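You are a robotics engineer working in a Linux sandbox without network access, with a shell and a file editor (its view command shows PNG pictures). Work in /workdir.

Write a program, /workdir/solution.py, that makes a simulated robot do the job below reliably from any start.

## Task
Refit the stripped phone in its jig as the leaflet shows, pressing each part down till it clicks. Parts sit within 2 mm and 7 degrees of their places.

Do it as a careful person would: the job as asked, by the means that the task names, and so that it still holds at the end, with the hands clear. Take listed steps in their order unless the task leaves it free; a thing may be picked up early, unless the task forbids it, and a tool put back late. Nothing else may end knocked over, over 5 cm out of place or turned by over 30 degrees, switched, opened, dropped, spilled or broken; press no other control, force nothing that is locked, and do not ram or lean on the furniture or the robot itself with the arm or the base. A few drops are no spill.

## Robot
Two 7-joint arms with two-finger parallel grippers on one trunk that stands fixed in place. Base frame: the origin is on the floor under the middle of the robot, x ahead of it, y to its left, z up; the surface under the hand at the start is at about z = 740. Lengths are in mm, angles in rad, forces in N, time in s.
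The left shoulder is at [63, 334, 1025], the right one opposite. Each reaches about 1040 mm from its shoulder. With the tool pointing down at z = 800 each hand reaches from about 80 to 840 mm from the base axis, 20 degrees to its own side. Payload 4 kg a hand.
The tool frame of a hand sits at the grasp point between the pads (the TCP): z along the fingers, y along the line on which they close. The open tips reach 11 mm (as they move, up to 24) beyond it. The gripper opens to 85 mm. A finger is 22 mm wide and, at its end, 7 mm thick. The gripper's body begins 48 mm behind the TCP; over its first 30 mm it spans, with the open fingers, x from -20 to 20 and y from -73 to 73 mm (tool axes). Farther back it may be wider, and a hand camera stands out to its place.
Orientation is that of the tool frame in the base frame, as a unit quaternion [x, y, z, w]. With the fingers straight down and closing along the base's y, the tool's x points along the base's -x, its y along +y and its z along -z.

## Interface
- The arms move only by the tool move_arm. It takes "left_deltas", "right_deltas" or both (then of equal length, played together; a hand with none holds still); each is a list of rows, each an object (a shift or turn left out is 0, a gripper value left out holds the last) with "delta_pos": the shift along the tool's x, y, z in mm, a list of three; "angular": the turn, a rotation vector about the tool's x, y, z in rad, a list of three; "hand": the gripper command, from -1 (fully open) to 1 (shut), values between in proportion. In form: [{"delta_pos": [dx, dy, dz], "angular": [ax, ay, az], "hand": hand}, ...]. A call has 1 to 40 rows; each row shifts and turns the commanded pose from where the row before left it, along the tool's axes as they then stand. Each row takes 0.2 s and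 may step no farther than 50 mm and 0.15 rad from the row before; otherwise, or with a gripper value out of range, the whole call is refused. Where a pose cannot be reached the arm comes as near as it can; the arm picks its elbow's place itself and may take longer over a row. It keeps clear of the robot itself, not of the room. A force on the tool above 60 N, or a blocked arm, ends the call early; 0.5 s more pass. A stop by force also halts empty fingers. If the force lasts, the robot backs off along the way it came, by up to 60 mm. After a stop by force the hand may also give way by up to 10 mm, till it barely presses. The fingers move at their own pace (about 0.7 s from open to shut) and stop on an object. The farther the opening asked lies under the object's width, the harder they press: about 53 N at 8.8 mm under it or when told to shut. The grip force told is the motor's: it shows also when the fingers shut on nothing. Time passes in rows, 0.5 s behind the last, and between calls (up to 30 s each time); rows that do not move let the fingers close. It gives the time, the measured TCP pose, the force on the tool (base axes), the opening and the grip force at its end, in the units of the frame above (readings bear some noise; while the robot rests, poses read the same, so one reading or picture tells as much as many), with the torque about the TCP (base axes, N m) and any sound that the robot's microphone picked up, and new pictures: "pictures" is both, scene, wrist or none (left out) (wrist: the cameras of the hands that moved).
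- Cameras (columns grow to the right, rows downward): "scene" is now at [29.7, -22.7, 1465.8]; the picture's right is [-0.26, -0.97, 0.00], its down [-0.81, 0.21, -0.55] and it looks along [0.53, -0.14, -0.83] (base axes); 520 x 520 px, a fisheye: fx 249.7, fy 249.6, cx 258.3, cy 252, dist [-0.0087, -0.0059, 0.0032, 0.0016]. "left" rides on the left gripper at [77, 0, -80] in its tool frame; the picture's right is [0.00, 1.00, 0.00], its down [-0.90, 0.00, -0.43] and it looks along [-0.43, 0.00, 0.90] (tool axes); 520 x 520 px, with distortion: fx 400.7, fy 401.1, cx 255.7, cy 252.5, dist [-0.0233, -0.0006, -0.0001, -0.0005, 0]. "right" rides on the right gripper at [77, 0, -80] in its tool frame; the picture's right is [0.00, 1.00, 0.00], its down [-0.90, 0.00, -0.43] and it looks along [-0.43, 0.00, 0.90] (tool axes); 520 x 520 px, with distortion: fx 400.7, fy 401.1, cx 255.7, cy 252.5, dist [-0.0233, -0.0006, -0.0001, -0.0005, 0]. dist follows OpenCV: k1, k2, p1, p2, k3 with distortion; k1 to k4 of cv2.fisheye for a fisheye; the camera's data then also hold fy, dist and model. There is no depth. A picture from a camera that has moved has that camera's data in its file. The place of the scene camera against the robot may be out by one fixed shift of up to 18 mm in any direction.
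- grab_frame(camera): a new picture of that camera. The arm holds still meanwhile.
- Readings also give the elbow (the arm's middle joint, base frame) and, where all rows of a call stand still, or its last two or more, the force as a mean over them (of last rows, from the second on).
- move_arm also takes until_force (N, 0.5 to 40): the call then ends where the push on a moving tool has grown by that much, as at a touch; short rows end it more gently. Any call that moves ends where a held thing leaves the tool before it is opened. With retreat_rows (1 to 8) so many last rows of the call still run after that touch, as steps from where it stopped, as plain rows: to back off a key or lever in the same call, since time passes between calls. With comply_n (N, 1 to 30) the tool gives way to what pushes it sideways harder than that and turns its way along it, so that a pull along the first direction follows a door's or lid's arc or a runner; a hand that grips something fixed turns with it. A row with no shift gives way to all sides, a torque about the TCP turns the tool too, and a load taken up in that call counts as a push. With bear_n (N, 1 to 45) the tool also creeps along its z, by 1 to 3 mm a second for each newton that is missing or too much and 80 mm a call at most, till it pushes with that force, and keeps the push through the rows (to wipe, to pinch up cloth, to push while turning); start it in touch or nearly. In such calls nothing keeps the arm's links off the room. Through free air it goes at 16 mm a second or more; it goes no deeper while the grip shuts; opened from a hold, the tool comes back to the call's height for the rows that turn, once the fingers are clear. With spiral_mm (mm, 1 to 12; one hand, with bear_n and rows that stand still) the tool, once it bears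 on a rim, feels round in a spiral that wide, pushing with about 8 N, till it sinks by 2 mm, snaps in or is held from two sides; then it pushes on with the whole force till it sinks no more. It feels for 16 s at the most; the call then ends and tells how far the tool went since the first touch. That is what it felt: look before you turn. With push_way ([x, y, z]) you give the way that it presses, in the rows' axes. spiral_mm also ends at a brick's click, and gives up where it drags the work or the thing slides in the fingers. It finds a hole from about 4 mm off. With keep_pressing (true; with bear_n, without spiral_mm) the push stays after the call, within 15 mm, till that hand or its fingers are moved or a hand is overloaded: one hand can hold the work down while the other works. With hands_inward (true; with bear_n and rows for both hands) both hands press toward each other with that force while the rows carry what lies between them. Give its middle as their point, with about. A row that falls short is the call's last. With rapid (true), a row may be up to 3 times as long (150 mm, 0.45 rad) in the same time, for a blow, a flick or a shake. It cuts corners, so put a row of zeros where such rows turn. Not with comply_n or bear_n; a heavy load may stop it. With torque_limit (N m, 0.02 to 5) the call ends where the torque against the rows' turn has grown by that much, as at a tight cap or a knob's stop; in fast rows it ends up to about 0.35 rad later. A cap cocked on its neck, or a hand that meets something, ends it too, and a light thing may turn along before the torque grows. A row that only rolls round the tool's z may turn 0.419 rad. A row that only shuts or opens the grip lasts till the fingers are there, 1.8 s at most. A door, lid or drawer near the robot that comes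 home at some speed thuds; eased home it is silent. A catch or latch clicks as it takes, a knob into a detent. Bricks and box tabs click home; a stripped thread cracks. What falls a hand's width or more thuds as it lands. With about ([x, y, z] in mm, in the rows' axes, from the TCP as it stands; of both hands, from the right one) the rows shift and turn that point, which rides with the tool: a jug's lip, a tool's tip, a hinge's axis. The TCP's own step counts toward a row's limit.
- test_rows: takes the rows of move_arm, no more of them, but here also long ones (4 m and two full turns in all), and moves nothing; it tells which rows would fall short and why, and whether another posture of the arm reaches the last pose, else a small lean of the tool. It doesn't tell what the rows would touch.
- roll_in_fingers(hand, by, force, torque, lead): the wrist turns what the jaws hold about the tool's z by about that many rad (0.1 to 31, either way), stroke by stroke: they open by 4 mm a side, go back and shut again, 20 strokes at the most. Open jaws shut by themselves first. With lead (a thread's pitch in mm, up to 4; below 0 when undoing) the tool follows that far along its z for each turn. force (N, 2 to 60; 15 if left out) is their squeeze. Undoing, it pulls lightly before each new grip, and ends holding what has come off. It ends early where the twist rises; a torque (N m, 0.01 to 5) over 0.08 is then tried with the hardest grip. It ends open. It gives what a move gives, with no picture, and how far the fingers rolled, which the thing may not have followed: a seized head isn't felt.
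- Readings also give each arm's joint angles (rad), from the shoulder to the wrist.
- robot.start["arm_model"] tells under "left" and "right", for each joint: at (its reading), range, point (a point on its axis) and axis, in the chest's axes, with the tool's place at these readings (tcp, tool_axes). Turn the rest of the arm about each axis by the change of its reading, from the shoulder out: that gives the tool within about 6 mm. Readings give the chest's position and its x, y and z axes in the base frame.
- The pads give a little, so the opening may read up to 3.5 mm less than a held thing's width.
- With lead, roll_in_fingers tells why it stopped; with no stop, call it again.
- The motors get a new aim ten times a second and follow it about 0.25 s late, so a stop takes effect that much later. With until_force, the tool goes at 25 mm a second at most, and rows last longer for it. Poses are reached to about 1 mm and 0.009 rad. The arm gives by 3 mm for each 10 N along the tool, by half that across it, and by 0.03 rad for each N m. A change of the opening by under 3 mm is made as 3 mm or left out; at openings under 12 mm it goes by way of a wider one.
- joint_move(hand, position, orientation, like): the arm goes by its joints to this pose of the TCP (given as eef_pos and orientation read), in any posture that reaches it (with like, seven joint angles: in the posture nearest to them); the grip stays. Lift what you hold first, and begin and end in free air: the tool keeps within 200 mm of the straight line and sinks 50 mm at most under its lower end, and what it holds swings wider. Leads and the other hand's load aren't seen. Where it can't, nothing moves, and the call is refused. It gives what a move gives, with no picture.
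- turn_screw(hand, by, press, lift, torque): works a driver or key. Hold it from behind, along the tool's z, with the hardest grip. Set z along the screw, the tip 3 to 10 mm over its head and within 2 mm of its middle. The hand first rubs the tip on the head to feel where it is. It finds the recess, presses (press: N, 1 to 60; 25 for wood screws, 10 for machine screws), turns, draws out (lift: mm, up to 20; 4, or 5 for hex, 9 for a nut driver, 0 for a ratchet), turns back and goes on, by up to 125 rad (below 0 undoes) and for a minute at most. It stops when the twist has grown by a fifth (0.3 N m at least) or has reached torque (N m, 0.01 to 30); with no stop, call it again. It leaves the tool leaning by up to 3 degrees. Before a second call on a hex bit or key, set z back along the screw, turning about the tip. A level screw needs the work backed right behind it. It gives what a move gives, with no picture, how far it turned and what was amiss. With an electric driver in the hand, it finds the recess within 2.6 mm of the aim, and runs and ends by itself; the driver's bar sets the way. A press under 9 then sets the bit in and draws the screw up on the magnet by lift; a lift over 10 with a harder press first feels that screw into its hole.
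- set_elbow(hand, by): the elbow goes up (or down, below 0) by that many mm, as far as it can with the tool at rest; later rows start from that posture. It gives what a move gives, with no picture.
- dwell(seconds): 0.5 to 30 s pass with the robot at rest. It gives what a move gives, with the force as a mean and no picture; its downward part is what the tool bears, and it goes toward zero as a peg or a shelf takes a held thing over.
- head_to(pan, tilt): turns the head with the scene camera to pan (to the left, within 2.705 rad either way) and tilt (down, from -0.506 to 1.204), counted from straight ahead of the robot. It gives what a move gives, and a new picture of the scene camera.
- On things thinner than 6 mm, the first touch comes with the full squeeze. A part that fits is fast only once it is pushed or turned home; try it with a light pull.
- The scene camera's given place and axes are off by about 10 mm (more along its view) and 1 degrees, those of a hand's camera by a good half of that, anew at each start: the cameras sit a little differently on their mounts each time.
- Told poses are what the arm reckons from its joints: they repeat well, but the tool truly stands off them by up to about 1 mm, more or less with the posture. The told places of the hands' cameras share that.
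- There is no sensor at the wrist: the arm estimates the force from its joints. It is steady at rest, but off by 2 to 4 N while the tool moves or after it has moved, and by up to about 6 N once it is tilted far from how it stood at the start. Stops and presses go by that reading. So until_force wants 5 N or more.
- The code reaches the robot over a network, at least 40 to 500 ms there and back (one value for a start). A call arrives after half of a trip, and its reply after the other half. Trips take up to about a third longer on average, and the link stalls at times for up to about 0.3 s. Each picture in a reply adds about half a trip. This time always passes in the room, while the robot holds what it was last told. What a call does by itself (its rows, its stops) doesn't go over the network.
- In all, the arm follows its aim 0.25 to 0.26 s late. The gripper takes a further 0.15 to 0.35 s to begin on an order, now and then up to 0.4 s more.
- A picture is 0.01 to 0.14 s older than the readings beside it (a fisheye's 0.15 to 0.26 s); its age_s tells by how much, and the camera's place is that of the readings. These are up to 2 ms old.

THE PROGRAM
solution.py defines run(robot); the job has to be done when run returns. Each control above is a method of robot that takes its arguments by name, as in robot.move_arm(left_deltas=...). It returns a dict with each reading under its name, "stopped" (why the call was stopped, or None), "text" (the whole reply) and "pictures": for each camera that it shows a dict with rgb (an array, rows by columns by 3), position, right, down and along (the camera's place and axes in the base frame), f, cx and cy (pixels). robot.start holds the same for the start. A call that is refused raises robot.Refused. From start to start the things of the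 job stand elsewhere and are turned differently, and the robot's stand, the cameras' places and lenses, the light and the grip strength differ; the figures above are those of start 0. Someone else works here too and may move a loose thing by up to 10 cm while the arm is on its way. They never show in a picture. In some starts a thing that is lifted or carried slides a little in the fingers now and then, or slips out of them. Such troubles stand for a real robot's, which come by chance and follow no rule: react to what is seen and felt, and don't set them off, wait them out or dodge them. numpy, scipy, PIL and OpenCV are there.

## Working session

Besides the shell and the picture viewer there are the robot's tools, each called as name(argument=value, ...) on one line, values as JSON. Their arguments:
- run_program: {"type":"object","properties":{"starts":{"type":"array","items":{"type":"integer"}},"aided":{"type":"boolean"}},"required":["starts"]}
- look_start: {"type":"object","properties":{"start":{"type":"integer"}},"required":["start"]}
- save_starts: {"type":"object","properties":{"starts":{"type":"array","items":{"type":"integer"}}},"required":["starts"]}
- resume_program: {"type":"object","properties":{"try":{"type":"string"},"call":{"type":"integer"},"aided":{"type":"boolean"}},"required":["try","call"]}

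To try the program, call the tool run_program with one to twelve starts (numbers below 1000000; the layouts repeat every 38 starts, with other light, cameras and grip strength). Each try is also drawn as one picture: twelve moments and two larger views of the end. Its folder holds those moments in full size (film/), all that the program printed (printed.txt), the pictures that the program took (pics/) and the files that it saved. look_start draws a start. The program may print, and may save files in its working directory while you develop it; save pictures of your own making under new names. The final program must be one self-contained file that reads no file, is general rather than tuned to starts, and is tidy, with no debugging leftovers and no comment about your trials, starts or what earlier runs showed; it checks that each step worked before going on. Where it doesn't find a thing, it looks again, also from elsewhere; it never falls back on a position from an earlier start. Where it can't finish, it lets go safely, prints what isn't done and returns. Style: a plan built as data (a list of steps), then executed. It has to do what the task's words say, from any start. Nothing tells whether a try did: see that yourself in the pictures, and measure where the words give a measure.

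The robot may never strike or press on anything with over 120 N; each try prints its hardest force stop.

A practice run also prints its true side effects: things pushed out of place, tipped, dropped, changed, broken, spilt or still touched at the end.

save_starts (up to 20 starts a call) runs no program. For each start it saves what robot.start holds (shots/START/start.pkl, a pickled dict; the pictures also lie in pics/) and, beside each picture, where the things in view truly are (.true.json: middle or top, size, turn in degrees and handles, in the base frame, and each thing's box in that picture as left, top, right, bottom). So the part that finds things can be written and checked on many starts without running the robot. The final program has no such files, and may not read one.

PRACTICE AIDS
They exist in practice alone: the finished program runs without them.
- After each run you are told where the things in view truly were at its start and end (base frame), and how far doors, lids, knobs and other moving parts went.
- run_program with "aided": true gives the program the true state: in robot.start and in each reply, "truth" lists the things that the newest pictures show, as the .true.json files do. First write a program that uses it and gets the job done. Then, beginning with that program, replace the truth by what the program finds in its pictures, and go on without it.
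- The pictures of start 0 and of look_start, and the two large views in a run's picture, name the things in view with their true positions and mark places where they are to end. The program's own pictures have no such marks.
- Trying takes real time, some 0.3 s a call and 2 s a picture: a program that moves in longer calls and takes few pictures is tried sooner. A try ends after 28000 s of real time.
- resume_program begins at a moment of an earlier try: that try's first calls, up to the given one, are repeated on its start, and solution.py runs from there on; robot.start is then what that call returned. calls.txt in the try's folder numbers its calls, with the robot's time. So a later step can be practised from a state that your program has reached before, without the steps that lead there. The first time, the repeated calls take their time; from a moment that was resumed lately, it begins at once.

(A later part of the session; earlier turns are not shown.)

```bash
cd /workdir; ls; ls dev dev/src; wc -l dev/src/*.py solution.py
```

```text
dev
pics
runs
shots
solution.py
start0
dev:
base.py
build.sh
c1.py
c2.py
c3.py
c4.py
c8.npy
cal.py
cals.pkl
cams.pkl
cands.pkl
dbg.py
e1.py
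e2.py
e3.py
e4.py
e5.py
e6.py
e7.py
e7a.py
e8.py
ed.py
found.pkl
g1.py
g2.py
g3.py
kin.py
lay.py
lib.py
mont.py
parts.py
ph8.pkl
ph8pose.npy
pl.sh
refine.py
refine2.py
rl.py
s1.py
s_set.py
sec.py
sl.py
src
src_old
src_v1
src_v2
src_v3
sum.sh
sv.py
t_cal.py
t_close.py
t_false.py
t_find.py
t_parts.py
t_plan.py
t_rest.py
t_surv.py
t_ver.py
tmp.py
truepose.py
trues.pkl
v1.py
v2.py
v3.py
v_close.py
v_held.py
v_log.py
v_map.py
ver.pkl
x_data.py
x_drop.py
x_kin.py
x_slide.py

dev/src:
00_head.py
10_shape.py
15_models.py
17_plan.py
20_picture.py
25_finding.py
27_bench.py
30_arm.py
40_moves.py
50_work.py
    73 dev/src/00_head.py
   162 dev/src/10_shape.py
   138 dev/src/15_models.py
    35 dev/src/17_plan.py
   216 dev/src/20_picture.py
   118 dev/src/25_finding.py
   234 dev/src/27_bench.py
   141 dev/src/30_arm.py
   231 dev/src/40_moves.py
   401 dev/src/50_work.py
  1886 solution.py
  3635 total
 12 parallel starts need <=250MB RSS each (machine 4GB; run 027 OOM). /tmp/mon.txt = background memory monitor
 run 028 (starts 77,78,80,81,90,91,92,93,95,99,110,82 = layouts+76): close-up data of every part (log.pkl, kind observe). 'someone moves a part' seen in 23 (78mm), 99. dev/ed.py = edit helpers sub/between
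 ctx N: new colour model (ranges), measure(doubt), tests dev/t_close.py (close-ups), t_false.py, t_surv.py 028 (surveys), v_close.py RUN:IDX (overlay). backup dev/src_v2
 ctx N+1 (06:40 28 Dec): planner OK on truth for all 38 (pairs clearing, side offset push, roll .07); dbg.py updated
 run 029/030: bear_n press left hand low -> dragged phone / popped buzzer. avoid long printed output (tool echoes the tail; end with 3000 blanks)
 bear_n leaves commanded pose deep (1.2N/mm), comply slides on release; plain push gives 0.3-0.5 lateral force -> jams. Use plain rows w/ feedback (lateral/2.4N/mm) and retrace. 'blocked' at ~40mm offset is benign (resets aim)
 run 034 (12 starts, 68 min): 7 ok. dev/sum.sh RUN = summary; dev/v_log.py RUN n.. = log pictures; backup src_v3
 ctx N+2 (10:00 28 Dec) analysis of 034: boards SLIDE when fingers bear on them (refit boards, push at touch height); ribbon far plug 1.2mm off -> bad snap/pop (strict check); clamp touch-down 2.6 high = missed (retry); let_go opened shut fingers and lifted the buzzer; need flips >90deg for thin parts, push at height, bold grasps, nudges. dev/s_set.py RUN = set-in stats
```

```bash
cd /workdir; cat dev/src/50_work.py
```

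```text
# ---------------------------------------------------------------- the work

class Unfinished(Exception):
    """A step that cannot be done."""


class Fitter:
    def __init__(self, robot):
        self.sounds = []
        self.arms = [Arm(robot, side, self.sounds) for side in ("right", "left")]
        self.bench, self.active, self.surveys = None, None, 0
        self.load, self.heard, self.lost = np.zeros((0, 3)), 0, 0
        self.made, self.tried = [], []     # all moves made; those that were no help, or may not have been

    # ------------------------------------------------------------ getting about

    def skin(self, arm):
        return np.r_[hand_skin(round(min(arm.opening, 85)), 0), self.load]

    def park(self):
        """Take the working arm back to its resting pose and posture."""
        arm, self.active = self.active, None
        if arm:
            self.travel(arm, arm.rest)
            arm.swing(arm.rest)

    def use(self, arm):
        if self.active is not arm or arm.strayed:
            self.park()
        self.active = arm

    def over(self, arm, tool):
        """The tool raised or lowered to the height at which it travels."""
        points = carry(tool, self.skin(arm))
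        lift = self.bench.phone[2, 3] + CLEAR - points[:, 2].min()
        return raised(tool, np.clip(self.bench.relief().lift(points) + 4, lift, lift + 20))

    def rise(self, arm):
        clear = self.over(arm, arm.aim)
        if clear[2, 3] > arm.aim[2, 3] + 2:
            arm.move(clear, step=12)

    def travel(self, arm, goal):
        """Go to a pose in the clear, by a way nearer to the robot where the straight one is not free."""
        step = 25 if len(self.load) else 45
        if self.bench is None:
            arm.move(goal, step=step)
            return
        self.rise(arm)
        relief, skin = self.bench.relief(), self.skin(arm)
        for back, up in ((0, 0), (0, 20), (60, 20), (120, 30), (200, 40), (280, 60)):
            limit = max(arm.aim[0, 3], goal[0, 3]) - back
            stops = [pose((min(0, limit - end[0, 3]), 0, up)) @ end for end in (arm.aim, goal) if up] + [goal]
            ways = [tool for start, end in zip([arm.aim] + stops, stops) for tool in arm.path(start, end, 12)]
            if all(relief.lift(carry(tool, skin)) < -1 for tool in ways):
                for stop in stops:
                    arm.move(stop, step=step)
                return
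        raise Trouble("there is no free way")

    # ------------------------------------------------------------ looking

    def scan(self, arm, near=None):
        """Pictures of the arm's half of the table, or of its part near a place; from other places each time."""
        shift, views = (0, 1, -1)[self.surveys % 3], []
        for row, (x, forward) in enumerate(((500, -0.3), (600, 0), (680, 0.35))):
            for side in (400, 200, 0)[::(-1) ** row]:
                x_seen, y = x + 250 * forward, -arm.sign * min(side + 60 * shift, 420)
                if near is None or (abs(near[:2, 3] - (x_seen, y)) < (220, 170)).all():
                    views.append(viewing((x - 35 * abs(shift), y, 990), forward))
        pictures = []
        if views:
            self.park()
            arm.grip(85)
            for view in views:
                arm.swing(view)
                pictures.append(arm.look())
            arm.swing(arm.rest)
        return pictures

    def calibrate(self, hands, phone):
        """Look at the phone closely with each hand and bring both cameras to agree on it; gives whether that worked."""
        close = {arm: [] for arm in self.arms[::-1]}
        for arm, offset in product(close, ((0, 45, 200), (0, -45, 200), (-10, 0, 145))):
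            self.use(arm)
            self.travel(arm, viewing(phone[:3, 3] + offset))
            close[arm].append(arm.look())
        for leeway in (2, 0.01):
            places, shares = zip(*(calibrate(hands[arm], pictures, phone, leeway) for arm, pictures in close.items()))
            phone = flat(*sum(places)[:3, 3] / 2, yaw_of(sum(places)))
        self.bench = Bench(phone) if min(shares) > 0.45 else None
        return self.bench is not None

    def begin(self):
        """Look over the table, calibrate both hand cameras and chart what lies there."""
        for arm in self.arms:
            arm.swing(arm.rest)
        for _ in range(3):
            scans = {arm: self.scan(arm) for arm in self.arms}
            self.surveys += 1
            hands = {}
            for arm, pictures in scans.items():
                balance(arm.camera, pictures)
                hands[arm] = find_fingers(arm.camera, pictures)
            pictures = sum(scans.values(), [])
            score, rough = Chart(pictures, flat(630, 0, 760), (500, 700), 3.0).spot(PHONE)[0]
            if score > 0.9 and self.calibrate(hands, rough):
                self.bench.chart_stands(pictures)
                self.bench.chart_parts(pictures, SEARCH_ORDER, [(JIG, self.bench.phone)])
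                return
        raise Unfinished("the phone is not to be seen")

    def search(self, shape, attempt):
        """Look for a part anew: first around where it was missed, then over the whole table."""
        bench = self.bench
        near = bench.missed[shape][0] if attempt == 0 and bench.missed[shape] else None
        pictures = [picture for arm in self.arms for picture in self.scan(arm, near)]
        self.surveys += 1
        if near is not None:
            bench.chart_parts(pictures, [shape], [] if bench.over_phone(near) else [(JIG, bench.phone)])
        else:
            bench.chart_stands(pictures)
            bench.chart_parts(pictures, [step.shape for step in PLAN if step not in bench.fitted], [(JIG, bench.phone)] * (attempt % 2))

    def inspect(self, move):
        """Measure a part and its neighbours in two pictures from over where a move begins; gives whether it is there."""
        arm = move.arm
        self.use(arm)
        self.rise(arm)
        if abs(arm.opening - move.opening) > 3:
            arm.grip(move.opening)
        skin, relief = self.skin(arm), self.bench.relief()
        over = self.over(arm, move.tool)
        ahead = flat(0, 0, 0, yaw_of(over))[:3, :3]
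        others = [pose(ahead @ shift) @ over for shift in ((-50, 0, 0), (-30, 35, 10), (-30, -35, 10), (0, 45, 15),
                                                           (0, -45, 15), (35, 0, 20), (0, 0, 40))]
        others = [other for other in others if arm.reaches(other) and relief.lift(carry(other, skin)) < -3]
        pictures = []
        for view in others[:1] + [over]:
            self.travel(arm, view)
            pictures.append(arm.look())
        return self.bench.observe(move.step.shape, pictures)

    # ------------------------------------------------------------ deciding

    def choose(self, step):
        """The best next move for a part: press it, take it, or first shift it or what is in its way."""
        bench, arms, place = self.bench, self.arms, self.bench.loose[step.shape]
        made, relief = [move.kind for move in self.made if move.step is step], bench.relief(without=[step.shape])
        moves = list(taking_moves(bench, arms, step, place, relief))
        set_in = bench.misfit(step, place) < step.play + 0.1 * made.count("seat") - 0.1 and tilt_of(place) < 0.25
        if set_in and not (made[-1:] == ["press"] and cheapest(moves)):
            return cheapest(pressing_moves(bench, arms, step, step.presses[0]))
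        if cost_of(moves, self.tried) > 4 and not bench.over_phone(place):
            moves += [*sliding_moves(bench, arms, step, cost_of(moves, self.tried)), *clearing_moves(bench, arms, step, self.tried)]
        if cost_of(moves, self.tried) > 6:
            moves += taking_moves(bench, arms, step, place, relief, bold=True)
        limit = min(cost_of(moves) + 2, 24)
        if cost_of(moves, self.tried) > limit:
            moves += nudging_moves(bench, arms, step, limit)
        return cheapest(moves, self.tried) or cheapest(looking_moves(bench, arms, step), self.tried)

    def advance(self, step):
        """Look at a part from where the next move begins, anew if that changes the choice, and make the move."""
        move = self.choose(step)
        for _ in range(2):
            if move is None:
                self.bench.miss(step.shape)
                return
            try:
                seen = self.inspect(move)
            except Trouble as trouble:
                print(f"{move.step.name}: {trouble}")
                self.tried.append(move._replace(kind="look"))
                return
            if not seen:
                self.tried.append(move._replace(kind="look"))
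                self.bench.miss(move.step.shape)
                return
            looked, move = move, self.choose(step)
            if move and alike(looked, move):
                break
        if move:
            self.make(move)

    def make(self, move):
        """Carry out a move; where it goes wrong, the hand lets go and the part is looked at anew."""
        actions = {"seat": self.transfer, "aside": self.transfer, "drag": self.slide, "push": self.slide, "press": self.press}
        try:
            if move.kind not in actions:
                self.bench.miss(move.step.shape)
                raise Trouble("there is no way to take it")
            self.use(move.arm)
            actions[move.kind](move)
            self.tried += [move] * (move.kind != "seat")
        except Trouble as trouble:
            print(f"{move.step.name}: {trouble}")
            self.tried.append(move)
            self.let_go()
        self.made.append(move)

    def fit(self, step):
        """Bring one part to its seat and press it home."""
        searches = 0
        for _ in range(MOST_MOVES):
            if step.shape in self.bench.loose:
                self.advance(step)
                searches *= bool(self.bench.missed[step.shape])
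            elif searches < MOST_SEARCHES:
                self.search(step.shape, searches)
                searches += 1
            self.mend(step)
            if step in self.bench.fitted:
                return
        raise Unfinished(f"the {step.name} could not be " + ("fitted" if step.shape in self.bench.loose else "found"))

    def mend(self, latest):
        """While a fitted part has been heard to come loose, press them again, the nearest to the latest first."""
        def lacking():
            return len(self.bench.fitted) - self.sounds.count("snap") + self.sounds.count("pop")

        for step in sorted(self.bench.fitted, key=lambda step: math.dist(step.seat, latest.seat)):
            if lacking() > self.lost:
                self.heard = len(self.sounds)
                try:
                    self.bear_down(step, step.presses[0], self.arms)
                except Trouble as trouble:
                    print(f"{step.name}: {trouble}")
                    self.let_go()
                self.heard = len(self.sounds)
        self.lost = max(0, lacking())

    # ------------------------------------------------------------ handling

    @property
    def clicked(self):
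        """Whether the part in work has been heard to snap in, and not to come loose again."""
        return self.sounds[self.heard:][-1:] == ["snap"]

    def check_hold(self, arm, grip):
        if arm.squeeze < 5 or abs(arm.opening - grip.width) > 3.6:
            raise Trouble("the part is not in the fingers")

    def approach(self, move, opening, within):
        """Bring the fingers, at that opening, to just over where a move begins."""
        arm = move.arm
        if abs(arm.opening - opening) > 1.5:
            arm.grip(opening)
        self.travel(arm, self.over(arm, move.tool))
        arm.settle(raised(move.tool, 8), (within, within, 2))

    def pick(self, move):
        """Feel for the ground beside a part and take it; gives its pose in the tool."""
        arm, tool = move.arm, move.tool
        self.approach(move, move.opening, 0.1 * (move.opening - move.grip.width))
        gap, higher = -self.bench.relief(without=[move.step.shape]).lift(carry(tool, hand_skin(move.opening, 0))), 0
        if gap < 3 and arm.feel(6, raised(tool, -10)):
            higher = max(-1.5, arm.tool[2, 3] - tool[2, 3] + gap + 0.3)
            if higher > 2.2:
                raise Trouble("something is in the way of the fingers")
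        arm.settle(raised(tool, higher), (1.2, 1.2, 0.45))
        held = pose((inverse(arm.tool) @ raised(tool, higher))[:3, 3] * (1, 0, 1)) @ move.held
        self.load = carry(held, move.step.shape.solids.skin(4))
        arm.grip(move.grip.width - 4)
        self.check_hold(arm, move.grip)
        return held

    def transfer(self, move):
        """Pick a part up and put it where the move says."""
        arm, shape = move.arm, move.step.shape
        held = self.pick(move)
        self.heard = len(self.sounds)
        del self.bench.loose[shape]
        try:
            self.rise(arm)
            self.check_hold(arm, move.grip)
            held = self.set_in(move, held) if move.kind == "seat" else self.lay_aside(move, held)
            self.check_hold(arm, move.grip)
        finally:
            self.bench.release(shape, arm.tool @ held)
        arm.grip(move.grip.width + 4)
        self.load = self.load[:0]
        self.rise(arm)

    def set_in(self, move, held):
        """Measure the held part against the phone and lower it into its pocket; gives its pose in the tool."""
        arm, step, bench = move.arm, move.step, self.bench
        self.travel(arm, self.over(arm, bench.seat(step) @ inverse(held)))
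        self.check_hold(arm, move.grip)
        score, held = bench.observe_held(step.shape, held, arm.look())
        if score < 0.1 and not any(old.step is step and old.kind == "seat" for old in self.made):
            print(f"{step.name}: it does not sit in the fingers as it should")
            return self.lay_aside(move, held)
        for attempt in range(4):
            goal = raised(bench.seat(step), PROUD) @ inverse(held)
            drop = max(0, bench.relief().lift(carry(goal, hand_skin(move.grip.width, 0))))
            arm.settle(raised(goal, 6))
            arm.feel(6, raised(goal, -8))
            self.check_hold(arm, move.grip)
            held = bench.observe_held(step.shape, held, arm.look()).place
            down = arm.tool[2, 3] < goal[2, 3] + drop + 1.7
            if self.clicked or down and bench.misfit(step, arm.tool @ held) < 0.7 * step.play + 0.1 * attempt + 0.2 * drop:
                break
        return held

    def lay_aside(self, move, held):
        """Lay the held part on bare mat, where both arms reach it; gives its pose in the tool."""
        arm, shape, relief = move.arm, move.step.shape, self.bench.relief()
        spots = relief.free_spots(shape.size.max() / 2 + 24)
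        spots = spots[np.argsort(norm(spots - STAGE) + 0.3 * norm(spots - arm.tool[:2, 3]))]
        for spot in spots[:200]:
            options = []
            for yaw in np.arange(8) * PI / 4:
                tool = pitched(yaw, move.pitch)
                tool = pose((*(spot - carry(tool @ held, (0, 0, shape.height / 2))[:2]), 0)) @ tool
                tool = raised(tool, self.bench.table - carry(tool, self.skin(arm))[:, 2].min())
                if relief.lift(carry(tool, hand_skin(move.grip.width, 9))) < 1.5:
                    options.append((effort(arm, tool) + 0.2 * abs(wrap(yaw - bearing(arm.aim)[0])), yaw, tool))
            if options and min(options)[0] < math.inf:
                tool = min(options)[2]
                self.travel(arm, self.over(arm, tool))
                arm.move(raised(tool, 7), step=12)
                arm.feel(6, raised(tool, -5))
                return held
        raise Trouble("there is no room to lay the part down")

    def slide(self, move):
        """Shift a part with shut fingers, which bear lightly on it or skim over the ground behind it."""
        arm, shape, start = move.arm, move.step.shape, move.tool
        self.approach(move, 0, 1)
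        gap = -self.bench.relief(without=[shape]).lift(carry(start, hand_skin(0, 0))) if move.kind == "push" else -3
        if gap < 4:
            if not arm.feel(6, raised(start, -14)) or arm.tool[2, 3] > start[2, 3] + 3:
                raise Trouble("the fingers do not touch down where they should")
            start = raised(start, arm.tool[2, 3] - start[2, 3] + gap * (abs(gap) > 1.6))
        arm.feel(25 if move.kind == "drag" else 15, start, pose(move.shift) @ start, step=3)
        way = (arm.tool - start)[:3, 3] * (1, 1, 0)
        self.bench.loose[shape] = pose(way * (1 - 4 / max(norm(way), 4) * (move.kind == "push"))) @ self.bench.loose[shape]
        if move.kind == "push":
            arm.move(pose(3 * UP - 3 * move.shift / norm(move.shift)) @ arm.aim)
        self.rise(arm)

    def bear_down(self, step, press, arms):
        """Press on a part at its seat, harder by degrees, till it clicks or the hardest press is reached."""
        move = cheapest(pressing_moves(self.bench, arms, step, press))
        if move is None:
            return
        arm = move.arm
        self.use(arm)
        self.approach(move, press.opening, 1)
        if not arm.feel(8, raised(move.tool, -10), step=3):
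            raise Trouble("it is not in its pocket")
        touch = arm.aim
        for force in PRESS_FORCES:
            arm.bear(force)
            if self.clicked or arm.tool[2, 3] < touch[2, 3] - 4:
                break
        arm.move(touch, step=6)
        self.rise(arm)

    def press(self, move):
        """Press a part that lies in its pocket, at one spot after another, till it clicks."""
        for press in move.step.presses:
            self.bear_down(move.step, press, [move.arm])
            if self.clicked:
                del self.bench.loose[move.step.shape]
                self.bench.fitted.append(move.step)
                self.heard = len(self.sounds)
                return
        raise Trouble("it does not click")

    def let_go(self):
        """Set down whatever the working hand holds, and rise clear."""
        arm = self.active
        if len(self.load):
            if arm.squeeze > 5:
                arm.feel(6, raised(arm.aim, -60), step=3)
            arm.grip(min(85, arm.opening + 8))
        self.load = self.load[:0]
        if self.bench:
            self.rise(arm)


def run(robot):
    fitter, left_to_do = Fitter(robot), list(PLAN)
    try:
        fitter.begin()
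        for step in PLAN:
            fitter.fit(step)
            left_to_do.remove(step)
            print(f"{step.name}: clicked home")
        if fitter.lost:
            print("A part was heard to come loose and did not click again: the fit needs checking.")
    except (Unfinished, Trouble, robot.Refused) as reason:
        print(f"Stopped: {reason}. Not fitted: {', '.join(step.name for step in left_to_do)}.")
    try:
        if fitter.active:
            fitter.let_go()
            fitter.park()
    except (Trouble, robot.Refused) as reason:
        print(f"The hand could not be taken back to its rest: {reason}.")
```

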